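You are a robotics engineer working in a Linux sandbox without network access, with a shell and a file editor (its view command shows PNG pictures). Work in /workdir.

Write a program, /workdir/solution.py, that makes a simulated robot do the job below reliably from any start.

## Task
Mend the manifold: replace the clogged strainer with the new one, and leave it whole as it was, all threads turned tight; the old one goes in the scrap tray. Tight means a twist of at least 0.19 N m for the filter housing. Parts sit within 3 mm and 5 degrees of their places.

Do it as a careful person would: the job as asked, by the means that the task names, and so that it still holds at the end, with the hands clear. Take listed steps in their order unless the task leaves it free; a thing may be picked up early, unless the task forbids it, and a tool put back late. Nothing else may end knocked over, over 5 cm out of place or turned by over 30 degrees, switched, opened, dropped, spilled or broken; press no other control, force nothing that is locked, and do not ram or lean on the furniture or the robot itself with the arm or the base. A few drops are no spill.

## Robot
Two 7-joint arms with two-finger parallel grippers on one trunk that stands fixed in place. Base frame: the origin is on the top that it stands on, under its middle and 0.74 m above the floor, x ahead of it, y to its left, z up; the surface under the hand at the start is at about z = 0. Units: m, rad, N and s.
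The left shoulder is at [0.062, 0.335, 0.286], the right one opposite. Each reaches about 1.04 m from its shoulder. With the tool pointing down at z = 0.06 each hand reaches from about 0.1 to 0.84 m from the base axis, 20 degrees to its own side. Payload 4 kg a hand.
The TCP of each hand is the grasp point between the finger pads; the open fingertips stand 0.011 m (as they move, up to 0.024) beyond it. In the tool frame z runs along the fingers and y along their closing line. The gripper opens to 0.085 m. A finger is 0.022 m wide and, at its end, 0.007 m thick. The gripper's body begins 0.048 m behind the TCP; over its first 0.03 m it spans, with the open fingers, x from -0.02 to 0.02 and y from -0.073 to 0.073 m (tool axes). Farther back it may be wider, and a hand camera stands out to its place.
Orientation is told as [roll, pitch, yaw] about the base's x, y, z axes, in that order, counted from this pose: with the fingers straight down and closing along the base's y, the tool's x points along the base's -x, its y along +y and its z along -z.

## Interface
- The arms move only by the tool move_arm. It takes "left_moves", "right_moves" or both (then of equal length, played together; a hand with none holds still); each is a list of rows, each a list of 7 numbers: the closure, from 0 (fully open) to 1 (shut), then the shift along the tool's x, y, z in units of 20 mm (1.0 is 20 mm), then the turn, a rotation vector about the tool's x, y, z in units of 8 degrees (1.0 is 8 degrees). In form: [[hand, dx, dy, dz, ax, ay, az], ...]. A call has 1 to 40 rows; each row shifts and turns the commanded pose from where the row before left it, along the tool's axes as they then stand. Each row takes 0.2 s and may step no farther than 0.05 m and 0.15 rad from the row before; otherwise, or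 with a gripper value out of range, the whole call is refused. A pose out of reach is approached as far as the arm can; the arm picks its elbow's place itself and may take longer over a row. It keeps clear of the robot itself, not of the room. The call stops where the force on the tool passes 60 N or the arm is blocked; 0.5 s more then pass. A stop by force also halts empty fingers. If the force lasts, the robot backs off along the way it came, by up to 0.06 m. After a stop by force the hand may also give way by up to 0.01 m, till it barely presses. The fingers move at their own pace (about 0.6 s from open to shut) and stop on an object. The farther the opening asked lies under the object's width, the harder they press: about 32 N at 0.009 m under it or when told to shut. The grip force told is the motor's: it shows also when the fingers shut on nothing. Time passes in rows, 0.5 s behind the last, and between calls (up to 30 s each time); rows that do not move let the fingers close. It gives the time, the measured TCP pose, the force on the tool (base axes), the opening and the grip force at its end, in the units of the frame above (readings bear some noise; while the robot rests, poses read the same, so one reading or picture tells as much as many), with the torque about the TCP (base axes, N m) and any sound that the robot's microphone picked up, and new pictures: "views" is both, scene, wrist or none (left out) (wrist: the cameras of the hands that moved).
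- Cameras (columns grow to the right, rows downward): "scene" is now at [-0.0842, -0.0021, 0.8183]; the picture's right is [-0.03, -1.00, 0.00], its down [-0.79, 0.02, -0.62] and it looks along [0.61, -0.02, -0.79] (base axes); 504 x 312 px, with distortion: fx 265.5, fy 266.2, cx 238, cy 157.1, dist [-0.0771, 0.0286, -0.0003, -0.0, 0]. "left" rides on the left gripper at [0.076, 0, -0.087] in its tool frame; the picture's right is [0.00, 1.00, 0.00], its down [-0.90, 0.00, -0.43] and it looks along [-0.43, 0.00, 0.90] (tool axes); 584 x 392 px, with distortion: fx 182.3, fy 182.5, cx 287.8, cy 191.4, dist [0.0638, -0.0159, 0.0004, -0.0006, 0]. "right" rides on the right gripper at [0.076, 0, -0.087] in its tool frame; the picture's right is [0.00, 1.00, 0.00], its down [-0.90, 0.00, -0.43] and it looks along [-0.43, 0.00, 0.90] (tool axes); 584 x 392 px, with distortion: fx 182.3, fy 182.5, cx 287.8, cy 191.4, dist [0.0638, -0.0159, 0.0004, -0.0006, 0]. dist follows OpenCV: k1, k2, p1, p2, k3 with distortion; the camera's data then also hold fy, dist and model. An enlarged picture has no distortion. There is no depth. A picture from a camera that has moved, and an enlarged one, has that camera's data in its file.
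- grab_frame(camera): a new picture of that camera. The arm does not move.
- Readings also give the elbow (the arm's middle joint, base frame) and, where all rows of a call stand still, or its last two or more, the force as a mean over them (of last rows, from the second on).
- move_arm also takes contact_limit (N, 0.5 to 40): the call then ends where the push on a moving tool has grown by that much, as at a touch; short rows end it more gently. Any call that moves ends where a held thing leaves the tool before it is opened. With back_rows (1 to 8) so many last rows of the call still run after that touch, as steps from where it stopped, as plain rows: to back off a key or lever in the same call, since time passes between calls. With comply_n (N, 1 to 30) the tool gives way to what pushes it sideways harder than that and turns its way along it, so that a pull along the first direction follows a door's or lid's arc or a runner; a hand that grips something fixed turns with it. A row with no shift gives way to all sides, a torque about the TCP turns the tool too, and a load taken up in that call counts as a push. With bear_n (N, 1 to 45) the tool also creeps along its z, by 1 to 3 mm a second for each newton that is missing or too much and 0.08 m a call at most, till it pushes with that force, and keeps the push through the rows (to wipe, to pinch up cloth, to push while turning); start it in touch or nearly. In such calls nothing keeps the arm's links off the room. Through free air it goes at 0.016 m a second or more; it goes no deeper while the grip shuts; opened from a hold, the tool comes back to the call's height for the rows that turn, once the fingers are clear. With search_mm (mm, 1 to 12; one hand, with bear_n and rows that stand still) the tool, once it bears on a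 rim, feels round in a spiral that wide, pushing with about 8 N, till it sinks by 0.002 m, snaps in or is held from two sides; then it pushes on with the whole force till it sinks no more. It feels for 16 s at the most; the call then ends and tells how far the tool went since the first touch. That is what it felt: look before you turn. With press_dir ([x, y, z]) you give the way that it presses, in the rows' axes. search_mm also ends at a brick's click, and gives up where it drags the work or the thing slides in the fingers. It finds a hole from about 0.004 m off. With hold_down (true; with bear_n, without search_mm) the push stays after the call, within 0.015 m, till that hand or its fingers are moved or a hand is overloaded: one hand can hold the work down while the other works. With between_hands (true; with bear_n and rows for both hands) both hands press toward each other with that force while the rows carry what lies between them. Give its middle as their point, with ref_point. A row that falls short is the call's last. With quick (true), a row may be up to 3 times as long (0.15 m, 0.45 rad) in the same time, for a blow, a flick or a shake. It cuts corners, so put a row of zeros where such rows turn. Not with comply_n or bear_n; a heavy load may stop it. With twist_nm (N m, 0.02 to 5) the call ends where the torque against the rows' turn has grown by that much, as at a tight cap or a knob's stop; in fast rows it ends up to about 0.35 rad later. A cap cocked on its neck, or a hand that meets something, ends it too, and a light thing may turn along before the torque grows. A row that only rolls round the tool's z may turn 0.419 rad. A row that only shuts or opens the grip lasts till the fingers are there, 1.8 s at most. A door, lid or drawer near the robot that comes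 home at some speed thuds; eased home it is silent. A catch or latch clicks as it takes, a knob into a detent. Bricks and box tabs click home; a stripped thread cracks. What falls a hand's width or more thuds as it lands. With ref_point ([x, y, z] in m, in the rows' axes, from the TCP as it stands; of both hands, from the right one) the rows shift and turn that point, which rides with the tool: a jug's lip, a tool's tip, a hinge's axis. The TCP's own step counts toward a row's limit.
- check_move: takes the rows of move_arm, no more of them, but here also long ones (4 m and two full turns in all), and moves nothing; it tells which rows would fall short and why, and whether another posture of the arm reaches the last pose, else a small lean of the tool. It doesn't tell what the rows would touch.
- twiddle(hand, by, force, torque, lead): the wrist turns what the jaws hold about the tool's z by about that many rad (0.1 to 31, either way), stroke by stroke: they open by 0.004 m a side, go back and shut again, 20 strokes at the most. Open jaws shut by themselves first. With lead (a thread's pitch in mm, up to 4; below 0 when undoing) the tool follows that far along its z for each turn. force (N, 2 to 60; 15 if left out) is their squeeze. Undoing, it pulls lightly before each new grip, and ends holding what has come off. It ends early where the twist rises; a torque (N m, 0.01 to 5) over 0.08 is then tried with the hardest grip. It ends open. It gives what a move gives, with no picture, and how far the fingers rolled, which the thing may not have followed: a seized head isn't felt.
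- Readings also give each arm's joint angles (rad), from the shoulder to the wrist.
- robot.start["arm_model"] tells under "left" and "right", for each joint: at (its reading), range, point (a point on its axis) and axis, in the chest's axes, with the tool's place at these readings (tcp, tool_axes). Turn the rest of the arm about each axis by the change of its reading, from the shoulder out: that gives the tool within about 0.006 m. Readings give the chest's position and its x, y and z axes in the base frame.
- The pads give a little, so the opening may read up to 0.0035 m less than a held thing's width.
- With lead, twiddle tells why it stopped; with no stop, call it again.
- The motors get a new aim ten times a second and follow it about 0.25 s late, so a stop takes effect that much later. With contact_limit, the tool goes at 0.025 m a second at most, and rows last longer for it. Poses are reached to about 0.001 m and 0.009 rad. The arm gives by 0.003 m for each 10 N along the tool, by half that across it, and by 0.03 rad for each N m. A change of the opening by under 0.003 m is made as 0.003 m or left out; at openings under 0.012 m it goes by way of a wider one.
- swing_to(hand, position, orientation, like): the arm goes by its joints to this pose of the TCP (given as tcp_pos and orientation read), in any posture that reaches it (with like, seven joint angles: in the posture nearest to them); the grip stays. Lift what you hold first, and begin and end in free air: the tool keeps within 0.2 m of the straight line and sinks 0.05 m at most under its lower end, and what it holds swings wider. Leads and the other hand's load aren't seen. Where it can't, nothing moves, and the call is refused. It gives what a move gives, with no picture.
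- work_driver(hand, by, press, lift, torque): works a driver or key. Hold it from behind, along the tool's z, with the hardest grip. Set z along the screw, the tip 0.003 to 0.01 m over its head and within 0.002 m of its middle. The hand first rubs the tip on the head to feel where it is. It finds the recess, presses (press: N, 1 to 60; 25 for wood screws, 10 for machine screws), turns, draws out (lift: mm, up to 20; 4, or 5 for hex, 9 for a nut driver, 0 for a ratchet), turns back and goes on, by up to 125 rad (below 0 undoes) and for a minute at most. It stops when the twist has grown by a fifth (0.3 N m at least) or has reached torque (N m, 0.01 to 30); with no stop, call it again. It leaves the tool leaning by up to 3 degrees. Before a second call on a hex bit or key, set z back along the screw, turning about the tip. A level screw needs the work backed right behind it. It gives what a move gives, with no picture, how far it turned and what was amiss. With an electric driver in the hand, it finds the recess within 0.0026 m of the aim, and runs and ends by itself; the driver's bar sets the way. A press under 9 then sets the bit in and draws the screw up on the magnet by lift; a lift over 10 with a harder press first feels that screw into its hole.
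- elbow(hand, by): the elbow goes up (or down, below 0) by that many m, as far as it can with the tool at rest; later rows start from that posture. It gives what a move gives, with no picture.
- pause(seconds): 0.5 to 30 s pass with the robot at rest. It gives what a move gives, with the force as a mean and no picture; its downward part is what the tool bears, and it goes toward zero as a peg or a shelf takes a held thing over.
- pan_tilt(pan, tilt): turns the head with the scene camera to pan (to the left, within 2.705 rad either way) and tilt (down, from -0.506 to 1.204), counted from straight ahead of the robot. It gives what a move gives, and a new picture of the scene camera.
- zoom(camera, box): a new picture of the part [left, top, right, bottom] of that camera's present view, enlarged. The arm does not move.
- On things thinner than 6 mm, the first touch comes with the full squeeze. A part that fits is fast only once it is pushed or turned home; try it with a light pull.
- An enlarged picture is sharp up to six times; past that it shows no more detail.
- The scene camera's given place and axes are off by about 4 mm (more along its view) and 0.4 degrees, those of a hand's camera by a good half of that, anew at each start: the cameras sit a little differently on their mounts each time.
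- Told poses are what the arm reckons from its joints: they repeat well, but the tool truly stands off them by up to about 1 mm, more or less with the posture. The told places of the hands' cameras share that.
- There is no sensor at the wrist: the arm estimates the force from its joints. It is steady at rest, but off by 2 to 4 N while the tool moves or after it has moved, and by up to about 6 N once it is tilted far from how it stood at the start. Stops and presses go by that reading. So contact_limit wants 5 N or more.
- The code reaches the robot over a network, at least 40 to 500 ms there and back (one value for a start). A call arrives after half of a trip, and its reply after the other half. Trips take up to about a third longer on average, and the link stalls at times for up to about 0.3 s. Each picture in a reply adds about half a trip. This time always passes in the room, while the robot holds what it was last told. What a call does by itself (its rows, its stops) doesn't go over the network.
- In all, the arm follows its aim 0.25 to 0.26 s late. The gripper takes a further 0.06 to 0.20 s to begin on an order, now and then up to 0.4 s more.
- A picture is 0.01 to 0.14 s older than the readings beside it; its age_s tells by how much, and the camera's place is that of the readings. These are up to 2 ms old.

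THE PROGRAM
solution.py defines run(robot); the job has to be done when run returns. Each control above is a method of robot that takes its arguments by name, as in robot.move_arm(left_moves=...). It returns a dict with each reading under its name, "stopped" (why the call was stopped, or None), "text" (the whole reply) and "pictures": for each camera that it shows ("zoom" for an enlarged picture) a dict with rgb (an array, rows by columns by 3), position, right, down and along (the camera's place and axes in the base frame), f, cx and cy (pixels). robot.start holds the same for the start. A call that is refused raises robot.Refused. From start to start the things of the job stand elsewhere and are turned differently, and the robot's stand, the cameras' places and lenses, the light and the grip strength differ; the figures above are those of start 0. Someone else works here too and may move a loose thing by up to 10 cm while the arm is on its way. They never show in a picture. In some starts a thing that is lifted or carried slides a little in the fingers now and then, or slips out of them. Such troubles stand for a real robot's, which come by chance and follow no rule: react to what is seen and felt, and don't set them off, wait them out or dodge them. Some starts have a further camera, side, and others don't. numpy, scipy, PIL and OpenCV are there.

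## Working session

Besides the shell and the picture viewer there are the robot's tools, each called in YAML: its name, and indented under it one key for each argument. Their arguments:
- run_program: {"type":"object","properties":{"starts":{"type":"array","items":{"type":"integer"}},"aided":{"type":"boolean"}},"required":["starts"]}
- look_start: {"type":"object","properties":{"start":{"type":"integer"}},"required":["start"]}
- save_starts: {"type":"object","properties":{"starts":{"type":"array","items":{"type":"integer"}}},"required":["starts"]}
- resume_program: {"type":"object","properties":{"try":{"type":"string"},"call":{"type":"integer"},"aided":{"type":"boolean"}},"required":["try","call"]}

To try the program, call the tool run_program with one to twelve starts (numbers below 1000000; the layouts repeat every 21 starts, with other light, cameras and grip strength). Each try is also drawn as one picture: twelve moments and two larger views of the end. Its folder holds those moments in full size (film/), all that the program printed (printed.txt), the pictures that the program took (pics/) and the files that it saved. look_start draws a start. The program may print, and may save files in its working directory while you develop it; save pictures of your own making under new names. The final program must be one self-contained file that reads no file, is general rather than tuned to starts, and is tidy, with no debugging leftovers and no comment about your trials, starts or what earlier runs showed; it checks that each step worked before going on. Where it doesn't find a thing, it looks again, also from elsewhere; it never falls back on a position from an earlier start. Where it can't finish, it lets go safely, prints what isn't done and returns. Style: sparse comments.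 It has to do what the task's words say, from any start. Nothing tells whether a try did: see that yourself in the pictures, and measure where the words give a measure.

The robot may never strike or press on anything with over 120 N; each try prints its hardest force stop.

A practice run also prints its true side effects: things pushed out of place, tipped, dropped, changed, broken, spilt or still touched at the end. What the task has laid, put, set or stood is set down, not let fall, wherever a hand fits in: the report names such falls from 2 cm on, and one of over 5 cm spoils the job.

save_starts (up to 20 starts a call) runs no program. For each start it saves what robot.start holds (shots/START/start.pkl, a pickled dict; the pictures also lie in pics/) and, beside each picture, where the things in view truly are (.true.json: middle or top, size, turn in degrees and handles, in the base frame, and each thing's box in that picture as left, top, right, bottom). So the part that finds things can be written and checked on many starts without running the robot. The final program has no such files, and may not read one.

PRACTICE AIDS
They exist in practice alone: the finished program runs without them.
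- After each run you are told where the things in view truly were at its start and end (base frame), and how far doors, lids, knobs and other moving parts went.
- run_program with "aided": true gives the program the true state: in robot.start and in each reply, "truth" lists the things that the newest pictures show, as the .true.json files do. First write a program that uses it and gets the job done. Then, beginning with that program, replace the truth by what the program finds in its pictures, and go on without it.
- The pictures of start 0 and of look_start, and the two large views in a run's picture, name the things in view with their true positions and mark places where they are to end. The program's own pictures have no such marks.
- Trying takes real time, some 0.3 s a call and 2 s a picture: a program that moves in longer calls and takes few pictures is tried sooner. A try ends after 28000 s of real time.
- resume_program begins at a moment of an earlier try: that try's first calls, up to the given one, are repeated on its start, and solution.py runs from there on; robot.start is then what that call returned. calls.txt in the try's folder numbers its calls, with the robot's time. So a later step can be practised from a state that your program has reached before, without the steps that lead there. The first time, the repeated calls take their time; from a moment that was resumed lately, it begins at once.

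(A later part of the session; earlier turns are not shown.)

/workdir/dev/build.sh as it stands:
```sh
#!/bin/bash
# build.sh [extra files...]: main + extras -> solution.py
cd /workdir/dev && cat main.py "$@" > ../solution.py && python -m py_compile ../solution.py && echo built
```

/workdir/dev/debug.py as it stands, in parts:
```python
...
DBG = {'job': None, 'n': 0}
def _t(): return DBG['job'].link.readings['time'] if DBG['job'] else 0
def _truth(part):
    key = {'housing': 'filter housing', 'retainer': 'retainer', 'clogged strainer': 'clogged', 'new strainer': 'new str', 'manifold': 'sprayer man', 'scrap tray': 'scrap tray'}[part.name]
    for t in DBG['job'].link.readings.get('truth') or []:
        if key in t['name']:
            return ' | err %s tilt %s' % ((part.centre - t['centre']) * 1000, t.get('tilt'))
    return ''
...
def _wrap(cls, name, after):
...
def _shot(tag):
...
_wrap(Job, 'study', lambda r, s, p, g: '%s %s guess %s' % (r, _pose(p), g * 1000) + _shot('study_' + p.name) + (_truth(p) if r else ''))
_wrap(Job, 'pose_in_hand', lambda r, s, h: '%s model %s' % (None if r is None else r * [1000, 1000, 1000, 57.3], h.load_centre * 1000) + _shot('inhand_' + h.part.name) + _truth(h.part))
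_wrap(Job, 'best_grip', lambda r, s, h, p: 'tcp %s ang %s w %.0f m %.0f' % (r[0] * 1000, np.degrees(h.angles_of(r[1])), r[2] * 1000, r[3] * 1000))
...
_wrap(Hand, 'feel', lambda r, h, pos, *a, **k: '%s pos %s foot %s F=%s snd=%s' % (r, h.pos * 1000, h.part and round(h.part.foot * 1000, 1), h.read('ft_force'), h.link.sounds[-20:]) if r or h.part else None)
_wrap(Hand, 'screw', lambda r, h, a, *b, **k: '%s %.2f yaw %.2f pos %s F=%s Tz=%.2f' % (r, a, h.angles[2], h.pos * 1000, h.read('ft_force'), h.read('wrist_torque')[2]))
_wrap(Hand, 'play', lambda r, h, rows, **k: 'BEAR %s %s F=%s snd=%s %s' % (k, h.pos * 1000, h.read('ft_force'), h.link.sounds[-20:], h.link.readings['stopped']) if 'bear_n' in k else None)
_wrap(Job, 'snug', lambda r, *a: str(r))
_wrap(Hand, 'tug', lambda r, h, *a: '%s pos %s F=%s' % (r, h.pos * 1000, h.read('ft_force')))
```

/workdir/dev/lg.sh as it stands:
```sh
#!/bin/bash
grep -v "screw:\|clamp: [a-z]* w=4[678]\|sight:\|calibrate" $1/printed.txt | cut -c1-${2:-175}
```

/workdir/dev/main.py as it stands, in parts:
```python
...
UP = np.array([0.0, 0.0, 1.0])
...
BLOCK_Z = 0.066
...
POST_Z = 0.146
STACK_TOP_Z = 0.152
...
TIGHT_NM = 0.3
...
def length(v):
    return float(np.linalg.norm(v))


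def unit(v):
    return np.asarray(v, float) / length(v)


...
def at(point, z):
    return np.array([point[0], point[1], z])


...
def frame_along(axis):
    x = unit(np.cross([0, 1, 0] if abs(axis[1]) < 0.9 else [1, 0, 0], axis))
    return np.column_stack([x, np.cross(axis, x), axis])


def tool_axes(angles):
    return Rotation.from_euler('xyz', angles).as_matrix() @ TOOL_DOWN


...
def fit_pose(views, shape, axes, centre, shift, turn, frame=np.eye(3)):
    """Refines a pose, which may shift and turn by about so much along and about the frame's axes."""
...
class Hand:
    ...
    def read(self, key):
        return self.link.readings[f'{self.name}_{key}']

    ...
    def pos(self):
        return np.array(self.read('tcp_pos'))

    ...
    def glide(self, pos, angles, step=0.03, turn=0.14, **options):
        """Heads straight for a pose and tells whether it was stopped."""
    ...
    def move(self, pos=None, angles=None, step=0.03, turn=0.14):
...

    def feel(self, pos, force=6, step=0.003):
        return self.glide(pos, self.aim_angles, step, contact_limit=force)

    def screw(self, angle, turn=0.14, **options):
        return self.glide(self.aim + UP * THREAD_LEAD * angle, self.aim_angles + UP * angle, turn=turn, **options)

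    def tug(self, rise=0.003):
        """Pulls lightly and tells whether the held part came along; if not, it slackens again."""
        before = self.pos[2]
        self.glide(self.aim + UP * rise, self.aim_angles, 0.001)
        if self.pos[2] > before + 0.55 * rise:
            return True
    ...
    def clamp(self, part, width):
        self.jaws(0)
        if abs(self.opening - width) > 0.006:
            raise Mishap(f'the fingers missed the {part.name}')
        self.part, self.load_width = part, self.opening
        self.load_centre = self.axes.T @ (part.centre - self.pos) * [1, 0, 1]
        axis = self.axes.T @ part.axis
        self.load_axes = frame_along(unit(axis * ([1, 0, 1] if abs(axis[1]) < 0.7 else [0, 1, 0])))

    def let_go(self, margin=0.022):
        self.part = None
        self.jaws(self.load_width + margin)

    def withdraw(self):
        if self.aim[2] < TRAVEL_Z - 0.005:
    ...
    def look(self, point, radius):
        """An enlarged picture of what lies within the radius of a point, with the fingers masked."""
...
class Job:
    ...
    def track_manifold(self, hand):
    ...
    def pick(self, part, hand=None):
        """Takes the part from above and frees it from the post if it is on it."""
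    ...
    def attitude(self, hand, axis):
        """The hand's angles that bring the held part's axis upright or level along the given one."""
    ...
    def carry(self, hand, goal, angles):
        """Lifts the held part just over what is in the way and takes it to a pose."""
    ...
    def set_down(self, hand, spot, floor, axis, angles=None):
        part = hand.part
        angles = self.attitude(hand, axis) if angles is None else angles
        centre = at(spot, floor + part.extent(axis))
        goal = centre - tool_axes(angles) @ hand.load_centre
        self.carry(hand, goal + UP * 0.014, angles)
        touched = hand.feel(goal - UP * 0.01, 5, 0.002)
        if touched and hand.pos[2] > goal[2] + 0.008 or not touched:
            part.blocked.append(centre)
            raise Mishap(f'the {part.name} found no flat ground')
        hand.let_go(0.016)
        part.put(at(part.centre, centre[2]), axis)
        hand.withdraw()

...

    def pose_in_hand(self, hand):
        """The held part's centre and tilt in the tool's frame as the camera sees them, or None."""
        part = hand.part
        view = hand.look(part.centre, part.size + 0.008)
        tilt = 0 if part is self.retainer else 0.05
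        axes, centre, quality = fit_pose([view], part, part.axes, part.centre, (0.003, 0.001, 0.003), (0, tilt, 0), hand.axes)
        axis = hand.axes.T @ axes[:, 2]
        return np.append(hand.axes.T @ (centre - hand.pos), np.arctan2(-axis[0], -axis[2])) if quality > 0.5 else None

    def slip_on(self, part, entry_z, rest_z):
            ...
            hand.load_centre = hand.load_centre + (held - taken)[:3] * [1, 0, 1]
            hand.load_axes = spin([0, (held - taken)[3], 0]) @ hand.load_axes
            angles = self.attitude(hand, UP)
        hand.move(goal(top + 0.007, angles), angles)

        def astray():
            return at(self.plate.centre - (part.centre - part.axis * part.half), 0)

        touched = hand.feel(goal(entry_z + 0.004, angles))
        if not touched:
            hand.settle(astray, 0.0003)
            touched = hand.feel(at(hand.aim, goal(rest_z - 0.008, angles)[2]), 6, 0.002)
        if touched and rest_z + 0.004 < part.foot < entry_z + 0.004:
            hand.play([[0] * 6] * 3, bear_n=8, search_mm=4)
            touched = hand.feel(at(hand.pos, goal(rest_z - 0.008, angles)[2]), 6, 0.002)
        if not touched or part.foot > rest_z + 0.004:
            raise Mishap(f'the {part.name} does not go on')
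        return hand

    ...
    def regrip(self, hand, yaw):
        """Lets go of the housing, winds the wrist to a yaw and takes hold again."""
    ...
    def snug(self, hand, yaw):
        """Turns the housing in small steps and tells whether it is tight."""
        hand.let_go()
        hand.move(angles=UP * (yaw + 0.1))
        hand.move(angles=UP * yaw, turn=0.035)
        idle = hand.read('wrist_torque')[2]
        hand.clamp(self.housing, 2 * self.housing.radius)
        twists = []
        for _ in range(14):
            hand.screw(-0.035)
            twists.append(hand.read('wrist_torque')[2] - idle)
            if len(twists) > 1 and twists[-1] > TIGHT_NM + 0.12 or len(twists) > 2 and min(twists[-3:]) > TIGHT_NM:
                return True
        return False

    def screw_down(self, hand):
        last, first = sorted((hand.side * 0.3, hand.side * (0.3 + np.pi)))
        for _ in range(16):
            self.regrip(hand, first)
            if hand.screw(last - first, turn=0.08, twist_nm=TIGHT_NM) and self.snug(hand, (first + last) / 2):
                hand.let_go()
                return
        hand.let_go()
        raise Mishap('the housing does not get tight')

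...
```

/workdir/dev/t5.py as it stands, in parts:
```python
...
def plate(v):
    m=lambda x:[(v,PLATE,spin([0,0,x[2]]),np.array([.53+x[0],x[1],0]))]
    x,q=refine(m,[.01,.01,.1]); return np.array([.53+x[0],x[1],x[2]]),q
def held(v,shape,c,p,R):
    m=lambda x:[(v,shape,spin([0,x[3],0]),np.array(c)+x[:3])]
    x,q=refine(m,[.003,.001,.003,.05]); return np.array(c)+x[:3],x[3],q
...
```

```bash
cd /workdir/dev; python - <<'E'
s=open('main.py').read()
s=s.replace('''    def feel(self, pos, force=6, step=0.003):
        return self.glide(pos, self.aim_angles, step, contact_limit=force)
''','''    def feel(self, pos, force=6, step=0.003):
        """Heads for a place and tells whether it met something. A stop counts once it repeats."""
        last = self.pos
        for attempt in range(8):
            if not self.glide(pos, self.aim_angles, step, contact_limit=force):
                return False
            if attempt and length(self.pos - last) < 0.001:
                break
            last = self.pos
        return True
''')
old=s[s.index("    def pose_in_hand(self, hand):"):s.index("        def astray():")]
new='''    def check_hold(self, hand):
        """Looks whether the held part has slid in the fingers, and if so notes how it sits now."""
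        part = hand.part
        view = hand.look(part.centre, part.size + 0.01)
        axes, centre, quality = fit_pose([view], part, part.axes, part.centre, (0.003, 0.001, 0.003),
                                         (0, 0 if part is self.retainer else 0.05, 0), hand.axes)
        tilt = axes[:, 2] - part.axis
        across, _, along = hand.axes.T @ (centre - part.centre - tilt * part.half)
        if quality > 0.75 and (abs(across) > 0.001 or abs(along) > 0.0032 or length(tilt) > 0.045):
            hand.hold(centre, axes[:, 2])

    def slip_on(self, part, entry_z, rest_z):
        """Takes the standing part over the post and lowers it until it rests, still held."""
        hand = self.pick(part)

        def goal(foot):
            return at(self.plate.centre, foot + part.half) - tool_axes(angles) @ hand.load_centre

        top = STACK_TOP_Z if part is self.housing else POST_Z
        angles = self.attitude(hand, UP)
        if length(angles[:2]) < 0.03:
            angles = np.zeros(3)
        self.carry(hand, goal(top + 0.014), angles)
        self.track_manifold(hand)
        self.check_hold(hand)
        angles = self.attitude(hand, UP)
        hand.move(goal(top + 0.007), angles)

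'''
s=s.replace(old,new)
s=s.replace("goal(entry_z + 0.004, angles)","goal(entry_z + 0.004)").replace("goal(rest_z - 0.008, angles)","goal(rest_z - 0.008)")
old=s[s.index("        self.part, self.load_width = part, self.opening\n"):s.index("    def let_go(self")]
new='''        self.part, self.load_width = part, self.opening
        self.hold(part.centre, part.axis)

    def hold(self, centre, axis):
        """Notes how the part sits in the hand; the pads centre it and square it up."""
        axis = self.axes.T @ axis
        self.load_centre = self.axes.T @ (centre - self.pos) * [1, 0, 1]
        self.load_axes = frame_along(unit(axis * ([1, 0, 1] if abs(axis[1]) < 0.7 else [0, 1, 0])))

'''
s=s.replace(old,new)
s=s.replace('''        self.carry(hand, goal + UP * 0.014, angles)
        touched = hand.feel(goal - UP * 0.01, 5, 0.002)
        if touched and hand.pos[2] > goal[2] + 0.008 or not touched:
''','''        self.carry(hand, goal + UP * 0.018, angles)
        if not hand.feel(goal - UP * 0.012, 5, 0.002) or hand.pos[2] > goal[2] + 0.011:
''')
s=s.replace('''        for _ in range(14):
            hand.screw(-0.035)
            twists.append(hand.read('wrist_torque')[2] - idle)
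            if len(twists) > 1 and twists[-1] > TIGHT_NM + 0.12 or len(twists) > 2 and min(twists[-3:]) > TIGHT_NM:
''','''        for _ in range(16):
            hand.screw(-0.028)
            twists.append(hand.read('wrist_torque')[2] - idle)
            if twists[-1] > TIGHT_NM + 0.17 or len(twists) > 3 and min(twists[-4:]) > TIGHT_NM:
''')
s=s.replace('''        for _ in range(16):
            self.regrip(hand, first)
            if hand.screw(last - first, turn=0.08, twist_nm=TIGHT_NM)''','''        for _ in range(20):
            self.regrip(hand, first)
            pace = 0.05 if self.housing.foot < BLOCK_Z + 0.003 else 0.1
            if hand.screw(last - first, turn=pace, twist_nm=TIGHT_NM)''')
open('main.py','w').write(s)
d=open('debug.py').read()
i=d.index("_wrap(Job, 'pose_in_hand'"); j=d.index("\n",i)
d=d[:i]+'''def _hold(r, s, h):
    v, p, ax, c = DBG['items'][0]
    a = h.axes.T @ ax[:, 2]
    return 'seen %s tilt %.1f model %s was %s' % (h.axes.T @ (c - h.pos) * 1000, np.degrees(np.arctan2(-a[0], -a[2])), h.load_centre * 1000, h.axes.T @ (p.centre - h.pos) * 1000) + _shot('inhand_' + h.part.name) + _truth(h.part)
_wrap(Job, 'check_hold', _hold)
_wrap(Hand, 'glide', lambda r, h, *a, **k: 'stop pos %s F=%s' % (h.pos * 1000, h.read('ft_force')) if r and 'twist_nm' not in k else None)'''+d[j:]
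d=d.replace("""'%s %.2f yaw %.2f pos %s F=%s Tz=%.2f' % (r, a, h.angles[2], h.pos * 1000, h.read('ft_force'), h.read('wrist_torque')[2]))""","""'%s %.2f yaw %.2f pos %s F=%s Tz=%.2f' % (r, a, h.angles[2], h.pos * 1000, h.read('ft_force'), h.read('wrist_torque')[2]))
import builtins
_LOG = []
def print(*a):
    s = ' '.join(map(str, a)); _LOG.append(s)
    open('log.txt', 'a').write(s + '\\n')
    if s.startswith(('trying', 'could not', 'not done', 'the manifold is', 'STRESS')): builtins.print('%.0f' % _t(), s)""")
open('debug.py','w').write(d)
E
sed -i 's/printed.txt/log.txt/' lg.sh; ./build.sh debug.py
```

```text
built
```

run_program:
  starts: [6,7,8,10,11,15,17,19]
  aided: true

```text
start 6: the program ran to its end; ended at 497 s after 272 calls; force stops 0; side effects: none; picture: runs/016_start6/film.png
truly, at the start (base frame, m): new strainer middle [0.504, 0.162, 0.046], turned 5.0 degrees; filter housing middle [0.53, 0.0, 0.114], turned 90.0 degrees; manifold scrap top [0.55, -0.24, 0.022], turned 90.0 degrees; scrap tray middle [0.55, -0.24, 0.033], turned 90.0 degrees; sprayer manifold middle [0.53, 0.0, 0.082], turned 90.0 degrees; sprayer filter board middle [0.49, 0.0, 0.016], turned 90.0 degrees; leaflet middle [0.196, 0.016, 0.133], turned 91.0 degrees
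truly, at the end (base frame, m): new strainer middle [0.529, 0.001, 0.108], turned 5.0 degrees; filter housing middle [0.53, 0.001, 0.114], turned 90.0 degrees; clogged strainer middle [0.549, -0.24, 0.05], turned 90.0 degrees; manifold scrap top [0.55, -0.24, 0.022], turned 90.0 degrees; scrap tray middle [0.55, -0.24, 0.033], turned 90.0 degrees; sprayer manifold middle [0.53, 0.001, 0.082], turned 90.0 degrees; sprayer filter board middle [0.49, 0.0, 0.016], turned 90.0 degrees
497 the manifold is mended

start 7: the program ran to its end; ended at 633 s after 328 calls; force stops 0; side effects: none; picture: runs/016_start7/film.png
truly, at the start (base frame, m): new strainer middle [0.473, 0.12, 0.046], turned 141.0 degrees; filter housing middle [0.53, 0.0, 0.114], turned 90.0 degrees; manifold scrap top [0.55, -0.24, 0.022], turned 90.0 degrees; leaflet middle [0.189, 0.035, 0.133], turned 85.0 degrees; scrap tray middle [0.55, -0.24, 0.033], turned 90.0 degrees; sprayer manifold middle [0.53, 0.0, 0.082], turned 90.0 degrees; sprayer filter board middle [0.49, 0.0, 0.016], turned 90.0 degrees
truly, at the end (base frame, m): new strainer middle [0.529, 0.0, 0.108], turned 139.0 degrees; filter housing middle [0.53, 0.0, 0.114], turned -97.0 degrees; clogged strainer middle [0.551, -0.242, 0.05], turned 90.0 degrees; manifold scrap top [0.55, -0.24, 0.022], turned 90.0 degrees; scrap tray middle [0.55, -0.24, 0.033], turned 90.0 degrees; sprayer manifold middle [0.53, 0.0, 0.082], turned 90.0 degrees; sprayer filter board middle [0.49, 0.0, 0.016], turned 90.0 degrees; leaflet middle [0.189, 0.035, 0.133], turned 85.0 degrees
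344 trying again: the retainer is not where it was
633 the manifold is mended

start 8: the program ran to its end; ended at 699 s after 316 calls; force stops 0; side effects: none; picture: runs/016_start8/film.png
truly, at the start (base frame, m): new strainer middle [0.592, 0.205, 0.046], turned -34.0 degrees; filter housing middle [0.53, 0.0, 0.114], turned 90.0 degrees; manifold scrap top [0.55, -0.24, 0.022], turned 90.0 degrees; leaflet middle [0.163, -0.008, 0.133], turned 91.0 degrees; sprayer manifold middle [0.53, 0.0, 0.082], turned 90.0 degrees; scrap tray middle [0.55, -0.24, 0.033], turned 90.0 degrees; sprayer filter board middle [0.49, 0.0, 0.016], turned 90.0 degrees
truly, at the end (base frame, m): new strainer middle [0.53, 0.001, 0.108], turned -35.0 degrees; filter housing middle [0.53, 0.001, 0.114], turned -89.0 degrees; clogged strainer middle [0.55, -0.241, 0.05], turned 90.0 degrees; manifold scrap top [0.55, -0.24, 0.022], turned 90.0 degrees; scrap tray middle [0.55, -0.24, 0.033], turned 90.0 degrees; sprayer manifold middle [0.53, 0.001, 0.082], turned 90.0 degrees; sprayer filter board middle [0.49, 0.0, 0.016], turned 90.0 degrees
699 the manifold is mended

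start 10: the program ran to its end; ended at 645 s after 367 calls; force stops 0; side effects: none; picture: runs/016_start10/film.png
truly, at the start (base frame, m): new strainer middle [0.466, 0.222, 0.046], turned -55.0 degrees; filter housing middle [0.53, 0.0, 0.114], turned 90.0 degrees; manifold scrap top [0.55, -0.24, 0.022], turned 90.0 degrees; scrap tray middle [0.55, -0.24, 0.033], turned 90.0 degrees; sprayer manifold middle [0.53, 0.0, 0.082], turned 90.0 degrees; leaflet middle [0.169, 0.039, 0.133], turned 92.0 degrees; sprayer filter board middle [0.49, 0.0, 0.016], turned 90.0 degrees
truly, at the end (base frame, m): new strainer middle [0.53, 0.002, 0.108], turned -46.0 degrees; filter housing middle [0.53, 0.001, 0.114], turned -95.0 degrees; clogged strainer middle [0.55, -0.24, 0.05], turned 90.0 degrees; manifold scrap top [0.55, -0.239, 0.022], turned 90.0 degrees; scrap tray middle [0.55, -0.239, 0.033], turned 90.0 degrees; sprayer manifold middle [0.53, 0.001, 0.082], turned 90.0 degrees; sprayer filter board middle [0.49, 0.001, 0.016], turned 90.0 degrees
645 the manifold is mended

start 11: the program ran to its end; ended at 613 s after 297 calls; force stops 0; side effects: none; picture: runs/016_start11/film.png
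truly, at the start (base frame, m): new strainer middle [0.432, 0.083, 0.046], turned -34.0 degrees; filter housing middle [0.53, 0.0, 0.114], turned 90.0 degrees; manifold scrap top [0.55, -0.24, 0.022], turned 90.0 degrees; scrap tray middle [0.55, -0.24, 0.033], turned 90.0 degrees; sprayer manifold middle [0.53, 0.0, 0.082], turned 90.0 degrees; leaflet middle [0.186, -0.045, 0.133], turned 86.0 degrees; sprayer filter board middle [0.49, 0.0, 0.016], turned 90.0 degrees
truly, at the end (base frame, m): new strainer middle [0.53, 0.001, 0.108], turned -34.0 degrees; filter housing middle [0.531, 0.001, 0.114], turned 92.0 degrees; clogged strainer middle [0.551, -0.24, 0.05], turned 90.0 degrees; manifold scrap top [0.55, -0.24, 0.022], turned 90.0 degrees; scrap tray middle [0.55, -0.24, 0.033], turned 90.0 degrees; sprayer manifold middle [0.531, 0.001, 0.082], turned 90.0 degrees; sprayer filter board middle [0.49, 0.0, 0.016], turned 90.0 degrees; leaflet middle [0.186, -0.045, 0.133], turned 86.0 degrees
613 the manifold is mended

start 15: the program ran to its end; ended at 605 s after 287 calls; force stops 0; side effects: none; picture: runs/016_start15/film.png
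truly, at the start (base frame, m): new strainer middle [0.497, 0.198, 0.046], turned -126.0 degrees; filter housing middle [0.53, 0.0, 0.114], turned 90.0 degrees; manifold scrap top [0.55, -0.24, 0.022], turned 90.0 degrees; leaflet middle [0.195, 0.049, 0.133], turned 90.0 degrees; sprayer manifold middle [0.53, 0.0, 0.082], turned 90.0 degrees; sprayer filter board middle [0.49, 0.0, 0.016], turned 90.0 degrees; scrap tray middle [0.55, -0.24, 0.033], turned 90.0 degrees
truly, at the end (base frame, m): new strainer middle [0.53, 0.0, 0.108], turned -126.0 degrees; filter housing middle [0.53, 0.0, 0.114], turned -96.0 degrees; clogged strainer middle [0.55, -0.241, 0.05], turned 90.0 degrees; manifold scrap top [0.55, -0.24, 0.022], turned 90.0 degrees; scrap tray middle [0.55, -0.24, 0.033], turned 90.0 degrees; sprayer manifold middle [0.53, 0.0, 0.082], turned 90.0 degrees; sprayer filter board middle [0.49, 0.0, 0.016], turned 90.0 degrees; leaflet middle [0.195, 0.049, 0.133], turned 90.0 degrees
604 the manifold is mended

start 17: the program ran to its end; ended at 581 s after 306 calls; force stops 0; side effects: none; picture: runs/016_start17/film.png
truly, at the start (base frame, m): new strainer middle [0.621, 0.177, 0.046], turned 135.0 degrees; filter housing middle [0.53, 0.0, 0.114], turned 90.0 degrees; manifold scrap top [0.55, -0.24, 0.022], turned 90.0 degrees; sprayer manifold middle [0.53, 0.0, 0.082], turned 90.0 degrees; sprayer filter board middle [0.49, 0.0, 0.016], turned 90.0 degrees; leaflet middle [0.18, 0.007, 0.133], turned 95.0 degrees; scrap tray middle [0.55, -0.24, 0.033], turned 90.0 degrees
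truly, at the end (base frame, m): new strainer middle [0.53, 0.0, 0.108], turned 135.0 degrees; filter housing middle [0.529, 0.0, 0.115], turned -82.0 degrees; clogged strainer middle [0.551, -0.242, 0.05], turned 90.0 degrees; manifold scrap top [0.55, -0.24, 0.022], turned 90.0 degrees; scrap tray middle [0.55, -0.24, 0.033], turned 90.0 degrees; sprayer manifold middle [0.529, 0.0, 0.082], turned 90.0 degrees; sprayer filter board middle [0.49, 0.0, 0.016], turned 90.0 degrees
581 the manifold is mended

start 19: the program ran to its end; ended at 294 s after 179 calls; force stops 0; side effects: manifold housing is still touched; picture: runs/016_start19/film.png
truly, at the start (base frame, m): new strainer middle [0.45, 0.134, 0.046], turned -99.0 degrees; filter housing middle [0.53, 0.0, 0.114], turned 90.0 degrees; manifold scrap top [0.55, -0.24, 0.022], turned 90.0 degrees; scrap tray middle [0.55, -0.24, 0.033], turned 90.0 degrees; sprayer manifold middle [0.53, 0.0, 0.082], turned 90.0 degrees; sprayer filter board middle [0.49, 0.0, 0.016], turned 90.0 degrees; leaflet middle [0.156, 0.05, 0.133], turned 90.0 degrees
truly, at the end (base frame, m): new strainer middle [0.45, 0.134, 0.046], turned -99.0 degrees; filter retainer middle [0.53, 0.0, 0.144], turned 90.0 degrees; filter housing middle [0.511, -0.13, 0.066], turned -95.0 degrees; clogged strainer middle [0.53, 0.0, 0.108], turned 90.0 degrees; manifold scrap top [0.55, -0.24, 0.022], turned 90.0 degrees; scrap tray middle [0.55, -0.24, 0.033], turned 90.0 degrees; sprayer manifold middle [0.53, 0.0, 0.082], turned 90.0 degrees; sprayer filter board middle [0.49, 0.0, 0.016], turned 90.0 degrees; leaflet middle [0.156, 0.05, 0.133], turned 90.0 degrees
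197 trying again: the housing found no flat ground
203 trying again: the housing found no flat ground
210 trying again: the housing found no flat ground
214 trying again: the housing found no flat ground
217 trying again: the housing found no flat ground
221 trying again: the housing found no flat ground
225 trying again: the housing found no flat ground
229 trying again: the housing found no flat ground
233 trying again: the housing found no flat ground
238 trying again: the housing found no flat ground
238 could not take off the housing: it kept going wrong
244 trying again: the housing found no flat ground
250 trying again: the housing found no flat ground
256 trying again: the housing found no flat ground
261 trying again: the housing found no flat ground
267 trying again: the housing found no flat ground
273 trying again: the housing found no flat ground
276 trying again: the housing found no flat ground
280 trying again: the housing found no flat ground
288 trying again: the housing found no flat ground
294 trying again: the housing found no flat ground
294 not done: take off the housing; take off the retainer; put the clogged strainer in the tray; fit the new strainer; press the retainer home; screw the housing tight; take the hands clear
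```

```bash
cd /workdir; dev/lg.sh runs/016_start19 | head -32; for s in 17 11 8 6; do echo == $s; tail -n 14 runs/016_start$s/log.txt | cut -c1-140; done
```

```text
  51.5 study: True new strainer c=[450.8 133.6  45.5] ax=[0.0, 0.0, 1.0] guess [452.8 135.   30.8] q=0.96 #10 | err [ 0.8 -0.4 -0.5] tilt 0
done: find the parts
  60.3 study: True housing c=[530.7  -0.4 114. ] ax=[0.0, -0.0, 1.0] guess [530.4  -0.3 114. ] q=0.88 #12 | err [ 0.7 -0.4  0. ] tilt 0
  69.5 confirm: True housing c=[530.2  -0.2 114. ] ax=[0.0, 0.0, 1.0] q=0.89 #13 | err [ 0.2 -0.2  0. ] tilt 0
 150.7 tug: False pos [529.7  -0.3 150.1] F=[1.2, 1.6, -4.7]
 168.6 tug: False pos [530.3  -0.5 151.8] F=[0.6, 0.6, -1.9]
 185.3 tug: True pos [530.7  -0.6 156. ] F=[-0.1, 0.8, -1.7]
 187.1 feel: False pos [530.7  -0.6 168.4] foot 92.3 F=[0.5, 0.8, -1.2] snd=
 195.6 glide: stop pos [390.1 -39.7 109.5] F=[0.5, 1.0, -0.7]
 196.8 glide: stop pos [390.4 -39.5 109.5] F=[0.3, 1.1, -0.5]
 196.8 feel: True pos [390.4 -39.5 109.5] foot 33.5 F=[0.3, 1.1, -0.5] snd=
trying again: the housing found no flat ground
 201.8 glide: stop pos [399.8 -99.8 109.6] F=[0.5, 1.7, 0.2]
 203.0 glide: stop pos [399.8 -99.9 109.8] F=[0.8, 1.6, -1.3]
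 203.0 feel: True pos [399.8 -99.9 109.8] foot 33.8 F=[0.8, 1.6, -1.3] snd=
trying again: the housing found no flat ground
 207.6 glide: stop pos [ 399.8 -160.5  113.3] F=[-0.1, 0.4, -1.8]
 208.8 glide: stop pos [ 399.9 -159.4  113.1] F=[-0.1, -0.4, 0.7]
 209.9 glide: stop pos [ 400.  -159.9  113. ] F=[0.5, 0.5, -0.1]
 209.9 feel: True pos [ 400.  -159.9  113. ] foot 36.9 F=[0.5, 0.5, -0.1] snd=
trying again: the housing found no flat ground
 212.5 glide: stop pos [ 398.9 -220.1  113.3] F=[0.7, 1.5, -1.6]
 213.5 glide: stop pos [ 399.2 -220.2  113.4] F=[0.8, 1.4, -1.2]
 213.5 feel: True pos [ 399.2 -220.2  113.4] foot 37.3 F=[0.8, 1.4, -1.2] snd=
trying again: the housing found no flat ground
 216.0 glide: stop pos [ 429.3 -259.8  113. ] F=[-0.3, 0.5, 1.7]
 217.1 glide: stop pos [ 429.2 -259.7  113. ] F=[-0.5, 0.3, 0.1]
 217.1 feel: True pos [ 429.2 -259.7  113. ] foot 37.0 F=[-0.5, 0.3, 0.1] snd=
trying again: the housing found no flat ground
 219.8 glide: stop pos [ 439.2 -209.8  113. ] F=[1.3, 0.8, -1.4]
 220.9 glide: stop pos [ 439.5 -209.8  113.1] F=[1.0, 0.7, -1.3]
 220.9 feel: True pos [ 439.5 -209.8  113.1] foot 37.0 F=[1.0, 0.7, -1.3] snd=
== 17
 548.8 clamp: right w=47.5 gf=41 load=[-0.2 -0.  28.3] F=[-1.7, -1.1, 0.0]
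 555.3 screw: True -3.14 yaw -1.16 pos [528.8   0.5 143.2] F=[-1.7, 0.1, -0.6] Tz=-0.18
 561.8 clamp: right w=47.2 gf=40 load=[ 0.2 -0.  28.1] F=[-0.8, 0.3, -0.9]
 562.9 screw: False -0.03 yaw -1.89 pos [529.3   0.2 143. ] F=[-0.8, -0.1, -1.7] Tz=-0.08
 564.0 screw: False -0.03 yaw -1.92 pos [529.3   0.2 143. ] F=[-1.1, -0.3, -1.4] Tz=0.16
 565.0 screw: False -0.03 yaw -1.95 pos [529.3   0.2 143. ] F=[-0.7, 0.5, -1.4] Tz=0.14
 566.1 screw: False -0.03 yaw -1.97 pos [529.3   0.2 143. ] F=[-1.4, 0.1, -2.0] Tz=-0.12
 567.2 screw: False -0.03 yaw -2.01 pos [529.3   0.2 143. ] F=[-0.7, -0.1, -1.3] Tz=0.03
 568.2 screw: False -0.03 yaw -2.03 pos [529.3   0.2 143. ] F=[-0.7, 0.0, -0.8] Tz=0.02
 569.3 screw: False -0.03 yaw -2.06 pos [529.3   0.2 143. ] F=[-0.7, -0.3, -0.6] Tz=0.28
 569.3 snug: True
 576.2 confirm: True housing c=[528.4  -0.2 114.3] ax=[0.0, 0.0, 1.0] q=0.86 #38 | err [-0.6 -0.2 -0.7] tilt 0
done: screw the housing tight
the manifold is mended
== 11
 588.7 clamp: right w=47.3 gf=39 load=[ 0.2 -0.  28.2] F=[-1.3, -4.0, 0.9]
 589.9 screw: False -0.03 yaw -1.89 pos [531.9   0.3 145.1] F=[-0.1, -4.4, -0.5] Tz=0.35
 591.2 screw: False -0.03 yaw -1.92 pos [531.9   0.3 145. ] F=[1.5, -2.9, -0.5] Tz=0.37
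 592.4 screw: False -0.03 yaw -1.94 pos [531.9   0.3 145. ] F=[-0.1, -2.4, 0.3] Tz=0.39
 593.7 screw: False -0.03 yaw -1.97 pos [531.9   0.3 145. ] F=[-1.2, -3.2, 0.2] Tz=0.39
 595.0 screw: False -0.03 yaw -2.00 pos [531.9   0.3 145. ] F=[-0.5, -2.7, 0.6] Tz=0.39
 596.2 screw: False -0.03 yaw -2.03 pos [531.9   0.2 145. ] F=[-1.2, -2.2, 1.9] Tz=0.48
 597.5 screw: False -0.03 yaw -2.06 pos [531.8   0.2 145. ] F=[-0.9, -3.5, 1.5] Tz=0.46
 598.8 screw: False -0.03 yaw -2.08 pos [531.8   0.2 145. ] F=[0.5, -5.0, 0.9] Tz=0.47
 600.1 screw: False -0.03 yaw -2.11 pos [531.8   0.2 145. ] F=[-0.5, -3.0, -0.3] Tz=0.48
 600.1 snug: True
 607.7 confirm: True housing c=[532.8   1.  113.5] ax=[0.0, 0.0, 1.0] q=0.86 #38 | err [ 1.8 -0.  -0.5] tilt 0
done: screw the housing tight
the manifold is mended
== 8
 632.1 screw: False -0.03 yaw -2.31 pos [530.5   1.2 144.5] F=[0.6, -0.1, 2.2] Tz=0.06
 632.1 snug: False
 641.2 clamp: right w=47.3 gf=39 load=[ 0.1  0.  27.8] F=[-1.5, -0.8, 2.0]
 657.9 screw: False -3.14 yaw -3.44 pos [530.5   0.9 142.9] F=[-1.0, -4.1, 1.3] Tz=0.25
 669.5 clamp: right w=47.3 gf=39 load=[-0.4  0.  28.1] F=[-0.3, -1.1, 1.6]
 673.5 screw: True -3.14 yaw -0.92 pos [529.8   1.4 142.9] F=[0.0, 1.5, 0.2] Tz=-0.05
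 681.6 clamp: right w=48.1 gf=40 load=[-0.3 -0.  28.5] F=[1.2, 0.6, 1.2]
 683.0 screw: False -0.03 yaw -1.88 pos [530.3   1.3 143.3] F=[0.0, 0.4, 0.7] Tz=0.30
 684.4 screw: False -0.03 yaw -1.91 pos [530.3   1.3 143.3] F=[1.5, 0.8, 1.8] Tz=0.46
 685.7 screw: False -0.03 yaw -1.94 pos [530.3   1.3 143.3] F=[1.1, 0.6, 0.6] Tz=0.63
 685.7 snug: True
 693.4 confirm: True housing c=[530.2   1.4 114. ] ax=[0.0, 0.0, 1.0] q=0.87 #38 | err [ 0.2  0.4 -0. ] tilt 0
done: screw the housing tight
the manifold is mended
== 6
 411.2 clamp: right w=47.6 gf=44 load=[ 0.3  0.  27.7] F=[-1.8, -2.1, 0.4]
 418.4 screw: False -3.14 yaw -3.45 pos [530.2   0.3 146.2] F=[0.4, -2.3, 0.6] Tz=0.01
 428.6 clamp: right w=47.6 gf=44 load=[ 0.1  0.  28.2] F=[0.1, -1.6, 0.6]
 436.2 screw: False -3.14 yaw -3.44 pos [529.9   0.5 145.3] F=[-2.1, -2.7, 0.3] Tz=0.01
 445.5 clamp: right w=47.6 gf=43 load=[-0.3  0.  27.7] F=[-0.3, 0.5, 1.1]
 453.1 screw: False -3.14 yaw -3.44 pos [530.5   0.6 143.5] F=[2.6, -0.6, -0.7] Tz=-0.07
 463.4 clamp: right w=47.6 gf=43 load=[ 0.3  0.  28. ] F=[-0.7, 0.6, 1.1]
 478.0 screw: True -3.14 yaw -3.41 pos [529.8   0.3 142.3] F=[0.7, 1.1, 0.7] Tz=-0.02
 485.5 clamp: right w=47.6 gf=44 load=[ 0.3  0.  27.9] F=[0.3, 0.5, 2.8]
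 486.5 screw: False -0.03 yaw -1.87 pos [529.4   0.2 142.2] F=[0.8, -0.2, 3.0] Tz=0.84
 486.5 snug: True
 492.9 confirm: True housing c=[529.2   1.3 114.2] ax=[0.0, 0.0, 1.0] q=0.85 #38 | err [-0.8  0.3  0.2] tilt 0
done: screw the housing tight
the manifold is mended
```

View /workdir/runs/016_start19/film.png

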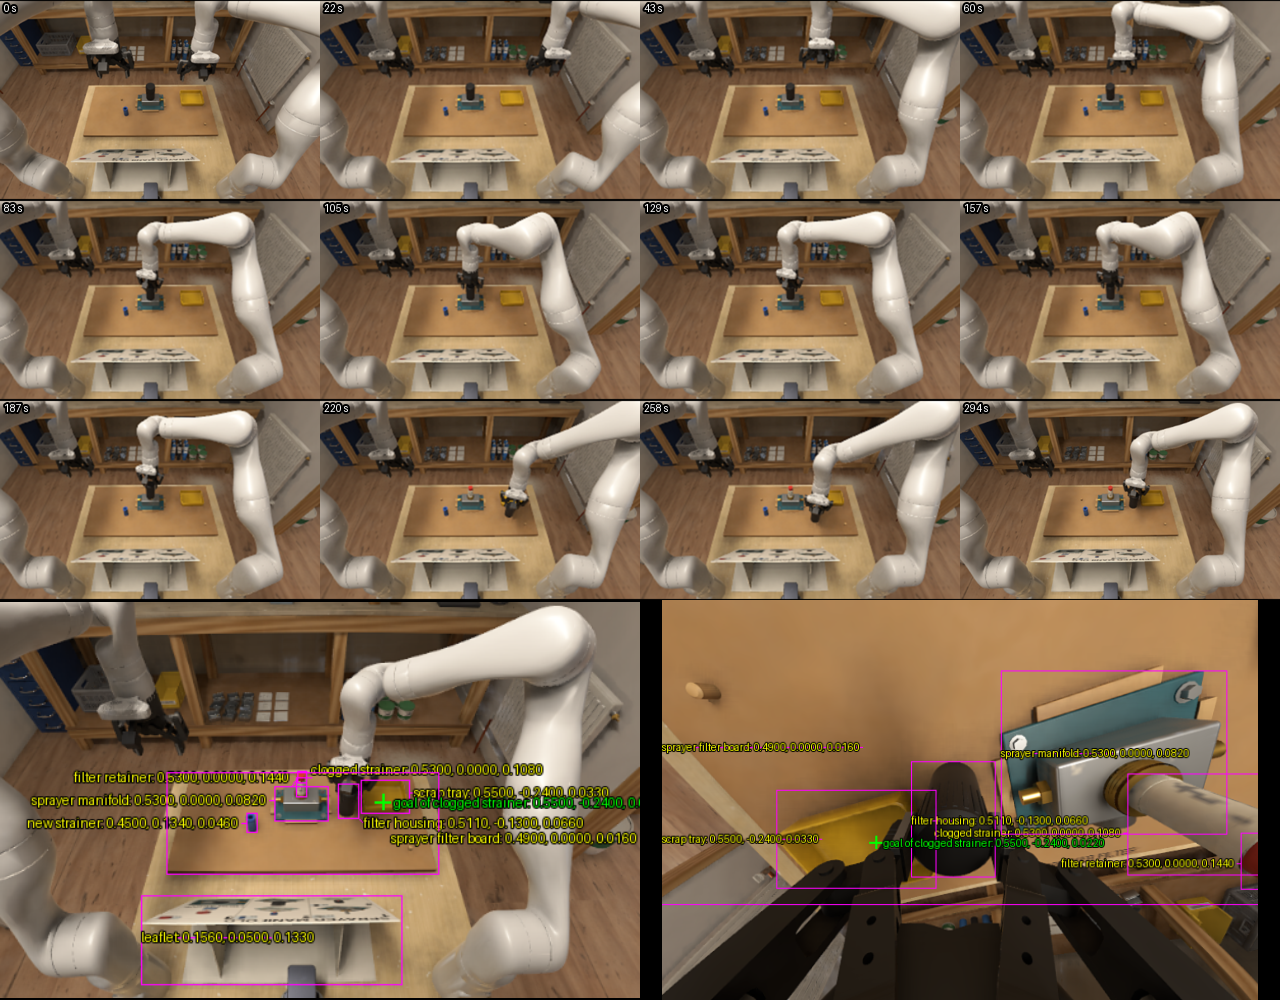

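```bash
cd /workdir; grep -h "check_hold" runs/016_*/log.txt | cut -c1-150; echo; for d in runs/016_*; do echo $d $(grep "feel: True" $d/log.txt | sed 's/.*foot \([^ ]*\).*/\1/' | head -12| tr '\n' ' ') search $(grep -c search_mm $d/log.txt); done; grep -A3 "confirm: False" runs/016_start7/log.txt | cut -c1-150; dev/lg.sh runs/016_start10 | sed -n 28,75p
```

```text
 299.9 check_hold: seen [-0.3  0.6 28.2] tilt 0.7 model [ 0.3 -0.  26.1] was [ 0.3  0.  26.1] q=0.99 #25 | err [0.9 0.  0.1] tilt 1
 342.0 check_hold: seen [ 1.2  0.7 14.7] tilt -0.1 model [ 1.2  0.  14.7] was [ 0.2 -0.  18.3] q=0.97 #31 | err [ 0.6  0.2 -3.6] tilt 1
 393.3 check_hold: seen [ 0.7  0.5 27.4] tilt -0.2 model [ 0.3 -0.  26.6] was [ 0.3  0.  26.6] q=0.91 #37 | err [ 0.2 -0.2  0.2] tilt 0
 298.5 check_hold: seen [-0.3  0.6 27.7] tilt 0.4 model [ 0.2  0.  26.7] was [ 0.2  0.  26.7] q=1.00 #25 | err [-0.3 -0.9  0.2] tilt 0
 348.7 check_hold: seen [ 0.1  0.2 18.9] tilt -0.0 model [ 0.  -0.  18.3] was [ 0.  -0.  18.3] q=1.04 #31 | err [ 2.3 -0.5 -0.6] tilt 0
 410.2 check_hold: seen [-0.8  0.2 30. ] tilt -0.4 model [-0.1 -0.  28. ] was [-0.1 -0.  28. ] q=0.90 #37 | err [ 1.6 -0.6 -0.4] tilt 0
 316.7 check_hold: seen [-0.7 -0.2 27.9] tilt 0.8 model [ 0.2  0.  25.9] was [ 0.2 -0.  25.9] q=1.01 #25 | err [0.1 0.2 0. ] tilt 0
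 368.1 check_hold: seen [ 0.4 -0.3 18.5] tilt -0.0 model [ 0.4 -0.  17.8] was [ 0.4  0.  17.8] q=1.01 #31 | err [1.1 0.6 0.1] tilt 0
 425.7 check_hold: seen [-0.2 -0.2 28.4] tilt -0.3 model [-0.4  0.  26.9] was [-0.4  0.  26.9] q=0.93 #37 | err [1.3 0.8 0. ] tilt 0
 295.1 check_hold: seen [-1.7 -0.1 28.4] tilt 1.4 model [-0.3 -0.  26.2] was [-0.3  0.  26.2] q=1.02 #25 | err [0.2 0.3 0.5] tilt 0
 341.1 check_hold: seen [-0.5 -0.2 18.6] tilt 0.0 model [-0.5  0.  18. ] was [-0.5  0.  18. ] q=1.00 #31 | err [ 0.1  0.4 -0.6] tilt 0
 392.8 check_hold: seen [ 0.8 -0.3 28.8] tilt -0.5 model [ 0.4  0.  27.6] was [ 0.4  0.  27.6] q=0.92 #37 | err [-0.6  0.3 -0.6] tilt 0
 268.5 check_hold: seen [-0.6  0.6 28.9] tilt 1.0 model [ 0.1 -0.  26.8] was [ 0.1  0.  26.8] q=0.99 #25 | err [-0.7 -0.5 -0.7] tilt 0
 312.3 check_hold: seen [-0.2  0.4 18.6] tilt -0.2 model [-0.4  0.  18.8] was [-0.4 -0.  18.8] q=1.01 #31 | err [ 0.4  0.3 -0.8] tilt 0
 358.1 check_hold: seen [ 0.6 -0.2 28.7] tilt 0.1 model [ 0.4  0.  27.4] was [ 0.4  0.  27.4] q=0.94 #37 | err [-0.   0.6  0. ] tilt 0
 311.0 check_hold: seen [-1.   0.1 28.3] tilt 1.1 model [-0.3  0.  26. ] was [-0.3  0.  26. ] q=1.06 #25 | err [0.5 0.1 0.4] tilt 0
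 375.9 check_hold: seen [ 0.5 -0.2 18.3] tilt -0.0 model [ 0.4 -0.  18.1] was [ 0.4  0.  18.1] q=1.01 #34 | err [-0.4  0.2 -0.2] tilt 0
 430.5 check_hold: seen [ 0.7 -0.2 28.4] tilt -0.3 model [ 0.3 -0.  27.1] was [ 0.3  0.  27.1] q=0.91 #40 | err [ 0.2 -0.   0. ] tilt 0
 352.4 check_hold: seen [-1.5  0.9 28.4] tilt 1.5 model [-1.5  0.  28.4] was [ 0.3 -0.  26.1] q=1.00 #25 | err [-0.  -0.6 -0.1] tilt 0
 412.2 check_hold: seen [ 1.1  0.  18.6] tilt 0.1 model [ 0.7 -0.  18.2] was [ 0.7  0.  18.2] q=0.99 #31 | err [ 0.3  0.7 -0.8] tilt 0
 487.0 check_hold: seen [-0.3 -0.  28.3] tilt -0.2 model [-0.3 -0.  26.7] was [-0.3 -0.  26.7] q=0.97 #37 | err [0.1 0.8 0.5] tilt 0

runs/016_start10 20.0 17.6 21.8 79.9 144.2 136.5 None 75.0 search 1
runs/016_start11 15.9 17.7 22.0 80.1 136.5 None 75.4 search 0
runs/016_start15 17.5 17.7 22.0 80.2 136.4 None 75.7 search 0
runs/016_start17 18.5 17.7 22.1 80.1 136.5 None 75.6 search 0
runs/016_start19 33.5 33.8 36.9 37.3 37.0 37.0 36.4 36.4 35.7 35.6 35.7 35.9 search 0
runs/016_start6 17.5 17.8 22.2 79.8 136.2 None 75.0 search 0
runs/016_start7 18.0 17.8 22.0 80.0 136.6 None 75.7 search 0
runs/016_start8 18.2 16.9 21.8 77.8 144.3 136.1 None 75.5 search 1
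 343.8 confirm: False retainer c=[ 420.5 -149.7   26. ] ax=[-0.0, 0.0, 1.0] q=0.00 #29
trying again: the retainer is not where it was
 355.8 study: True retainer c=[ 373.7 -220.8   26. ] ax=[-0.0, 0.0, 1.0] guess [ 420.5 -149.7   30. ] q=1.00 #31 | err [0.7 0.2 0. ] tilt 0
 355.8 best_grip: tcp [ 373.7 -220.8   44.2] ang [0. 0. 0.] w 24 m 26
 258.3 clamp: right w=26.0 gf=25 load=[-0.2  0.  25.4] F=[-0.8, -0.5, 1.2]
 260.1 feel: False pos [530.3   1.2 144.9] foot 92.0 F=[-0.5, -0.3, -0.1] snd=pop
 272.5 glide: stop pos [ 549.7 -239.6   74.8] F=[0.7, 2.0, 1.4]
 273.8 glide: stop pos [ 549.9 -239.6   74.8] F=[0.6, 1.3, 1.3]
 273.8 feel: True pos [ 549.9 -239.6   74.8] foot 21.8 F=[0.6, 1.3, 1.3] snd=pop
 277.2 confirm: True clogged strainer c=[ 550.9 -239.    49.5] ax=[0.0, 0.0, 1.0] q=0.78 #20 | err [ 0.9  1.  -0.5] tilt 0
done: put the clogged strainer in the tray
 282.7 study: True new strainer c=[467.4 223.   45.5] ax=[0.0, -0.0, 1.0] guess [467.2 223.   30.8] q=0.97 #22 | err [ 1.4  1.  -0.5] tilt 0
 282.7 best_grip: tcp [467.4 223.   71.6] ang [0. 0. 0.] w 26 m 26
 288.0 confirm: True new strainer c=[466.4 222.8  45.5] ax=[0.0, 0.0, 1.0] q=0.99 #23 | err [ 0.4  0.8 -0.5] tilt 0
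 293.4 clamp: left w=25.5 gf=24 load=[ 0.3 -0.  26.1] F=[1.2, 0.2, -0.8]
 299.9 track_manifold: [530.3   1.7  26. ] q=0.84 #24
 299.9 check_hold: seen [-0.3  0.6 28.2] tilt 0.7 model [ 0.3 -0.  26.1] was [ 0.3  0.  26.1] q=0.99 #25 | err [0.9 0.  0.1] tilt 1
 302.6 feel: False pos [530.6   1.7 202.1] foot 148.5 F=[2.0, 0.5, -1.2] snd=pop
 310.6 glide: stop pos [531.4   1.4 133.5] F=[0.2, -1.4, 1.8]
 311.9 glide: stop pos [531.2   1.4 133.5] F=[0.6, -0.9, 1.8]
 311.9 feel: True pos [531.2   1.4 133.5] foot 79.9 F=[0.6, -0.9, 1.8] snd=pop
 316.0 confirm: True new strainer c=[531.3   1.8 107.1] ax=[0.0, 0.0, 1.0] q=0.99 #26 | err [ 1.3  0.8 -0.9] tilt 0
done: fit the new strainer
 323.4 study: True retainer c=[ 418.9 -219.3   26. ] ax=[0.0, 0.0, 1.0] guess [ 418.9 -219.2   30. ] q=0.99 #28 | err [-0.1  0.7  0. ] tilt 0
 323.4 best_grip: tcp [ 418.9 -219.3   44.2] ang [0. 0. 0.] w 24 m 26
 329.1 confirm: True retainer c=[ 418.7 -219.5   26. ] ax=[0.0, 0.0, 1.0] q=1.00 #29 | err [-0.3  0.5  0. ] tilt 0
 335.4 clamp: right w=23.2 gf=25 load=[ 0.2 -0.  18.3] F=[-1.1, 0.3, 0.9]
 342.0 track_manifold: [529.2   1.6  26. ] q=0.85 #30
 342.0 check_hold: seen [ 1.2  0.7 14.7] tilt -0.1 model [ 1.2  0.  14.7] was [ 0.2 -0.  18.3] q=0.97 #31 | err [ 0.6  0.2 -3.6] tilt 1
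 344.7 feel: False pos [530.6   1.2 173.1] foot 150.3 F=[0.5, 1.3, 1.0] snd=pop
 347.5 glide: stop pos [530.7   1.6 167. ] F=[0.1, -0.6, 1.8]
 348.8 glide: stop pos [530.6   1.6 167. ] F=[-0.1, -0.1, 1.4]
 348.8 feel: True pos [530.6   1.6 167. ] foot 144.2 F=[-0.1, -0.1, 1.4] snd=pop
 351.9 play: BEAR {'bear_n': 8, 'search_mm': 4} [530.7   1.1 159.2] F=[0.5, -0.3, 2.1] snd=pop stopped in row 3 (right hand): it sank and bears again, or is held from two side
 353.2 glide: stop pos [530.7   1.1 159.1] F=[0.4, -0.1, 2.3]
 354.5 glide: stop pos [530.7   1.1 159.2] F=[0.5, 0.3, 1.6]
 354.5 feel: True pos [530.7   1.1 159.2] foot 136.5 F=[0.5, 0.3, 1.6] snd=pop
 362.5 glide: stop pos [529.8   1.  176.1] F=[0.6, 2.1, 0.8]
 363.9 glide: stop pos [529.3   1.1 176.1] F=[0.4, 1.9, 1.3]
 363.9 feel: True pos [529.3   1.1 176.1] foot None F=[0.4, 1.9, 1.3] snd=pop
 366.1 play: BEAR {'bear_n': 22} [529.5   1.1 174.8] F=[-4.4, -3.1, 22.6] snd=popsnap None
 371.0 confirm: True retainer c=[530.1   1.5 143.5] ax=[0.0, 0.0, 1.0] q=1.00 #32 | err [ 0.1  0.5 -0.5] tilt 0
done: press the retainer home
 375.0 study: True housing c=[401.3 -98.8  66. ] ax=[0.0, 0.0, 1.0] guess [400.9 -98.5  42.2] q=0.95 #34 | err [0.3 0.2 0. ] tilt 0
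 375.0 best_grip: tcp [401.3 -98.8  93.9] ang [0. 0. 0.] w 48 m 26
 380.5 confirm: True housing c=[400.8 -98.5  66. ] ax=[0.0, 0.0, 1.0] q=0.98 #35 | err [-0.2  0.5  0. ] tilt 0
 393.3 track_manifold: [529.5   1.5  26. ] q=0.75 #36
 393.3 check_hold: seen [ 0.7  0.5 27.4] tilt -0.2 model [ 0.3 -0.  26.6] was [ 0.3  0.  26.6] q=0.91 #37 | err [ 0.2 -0.2  0.2] tilt 0
 400.7 feel: False pos [530.8   1.4 157. ] foot 82.4 F=[-2.1, 2.5, -0.2] snd=popsnap
 403.9 glide: stop pos [529.9   0.9 149.6] F=[-0.1, 1.7, -0.6]
 405.2 glide: stop pos [529.9   0.9 149.6] F=[0.1, 1.4, -0.6]
 405.2 feel: True pos [529.9   0.9 149.6] foot 75.0 F=[0.1, 1.4, -0.6] snd=popsnap
```

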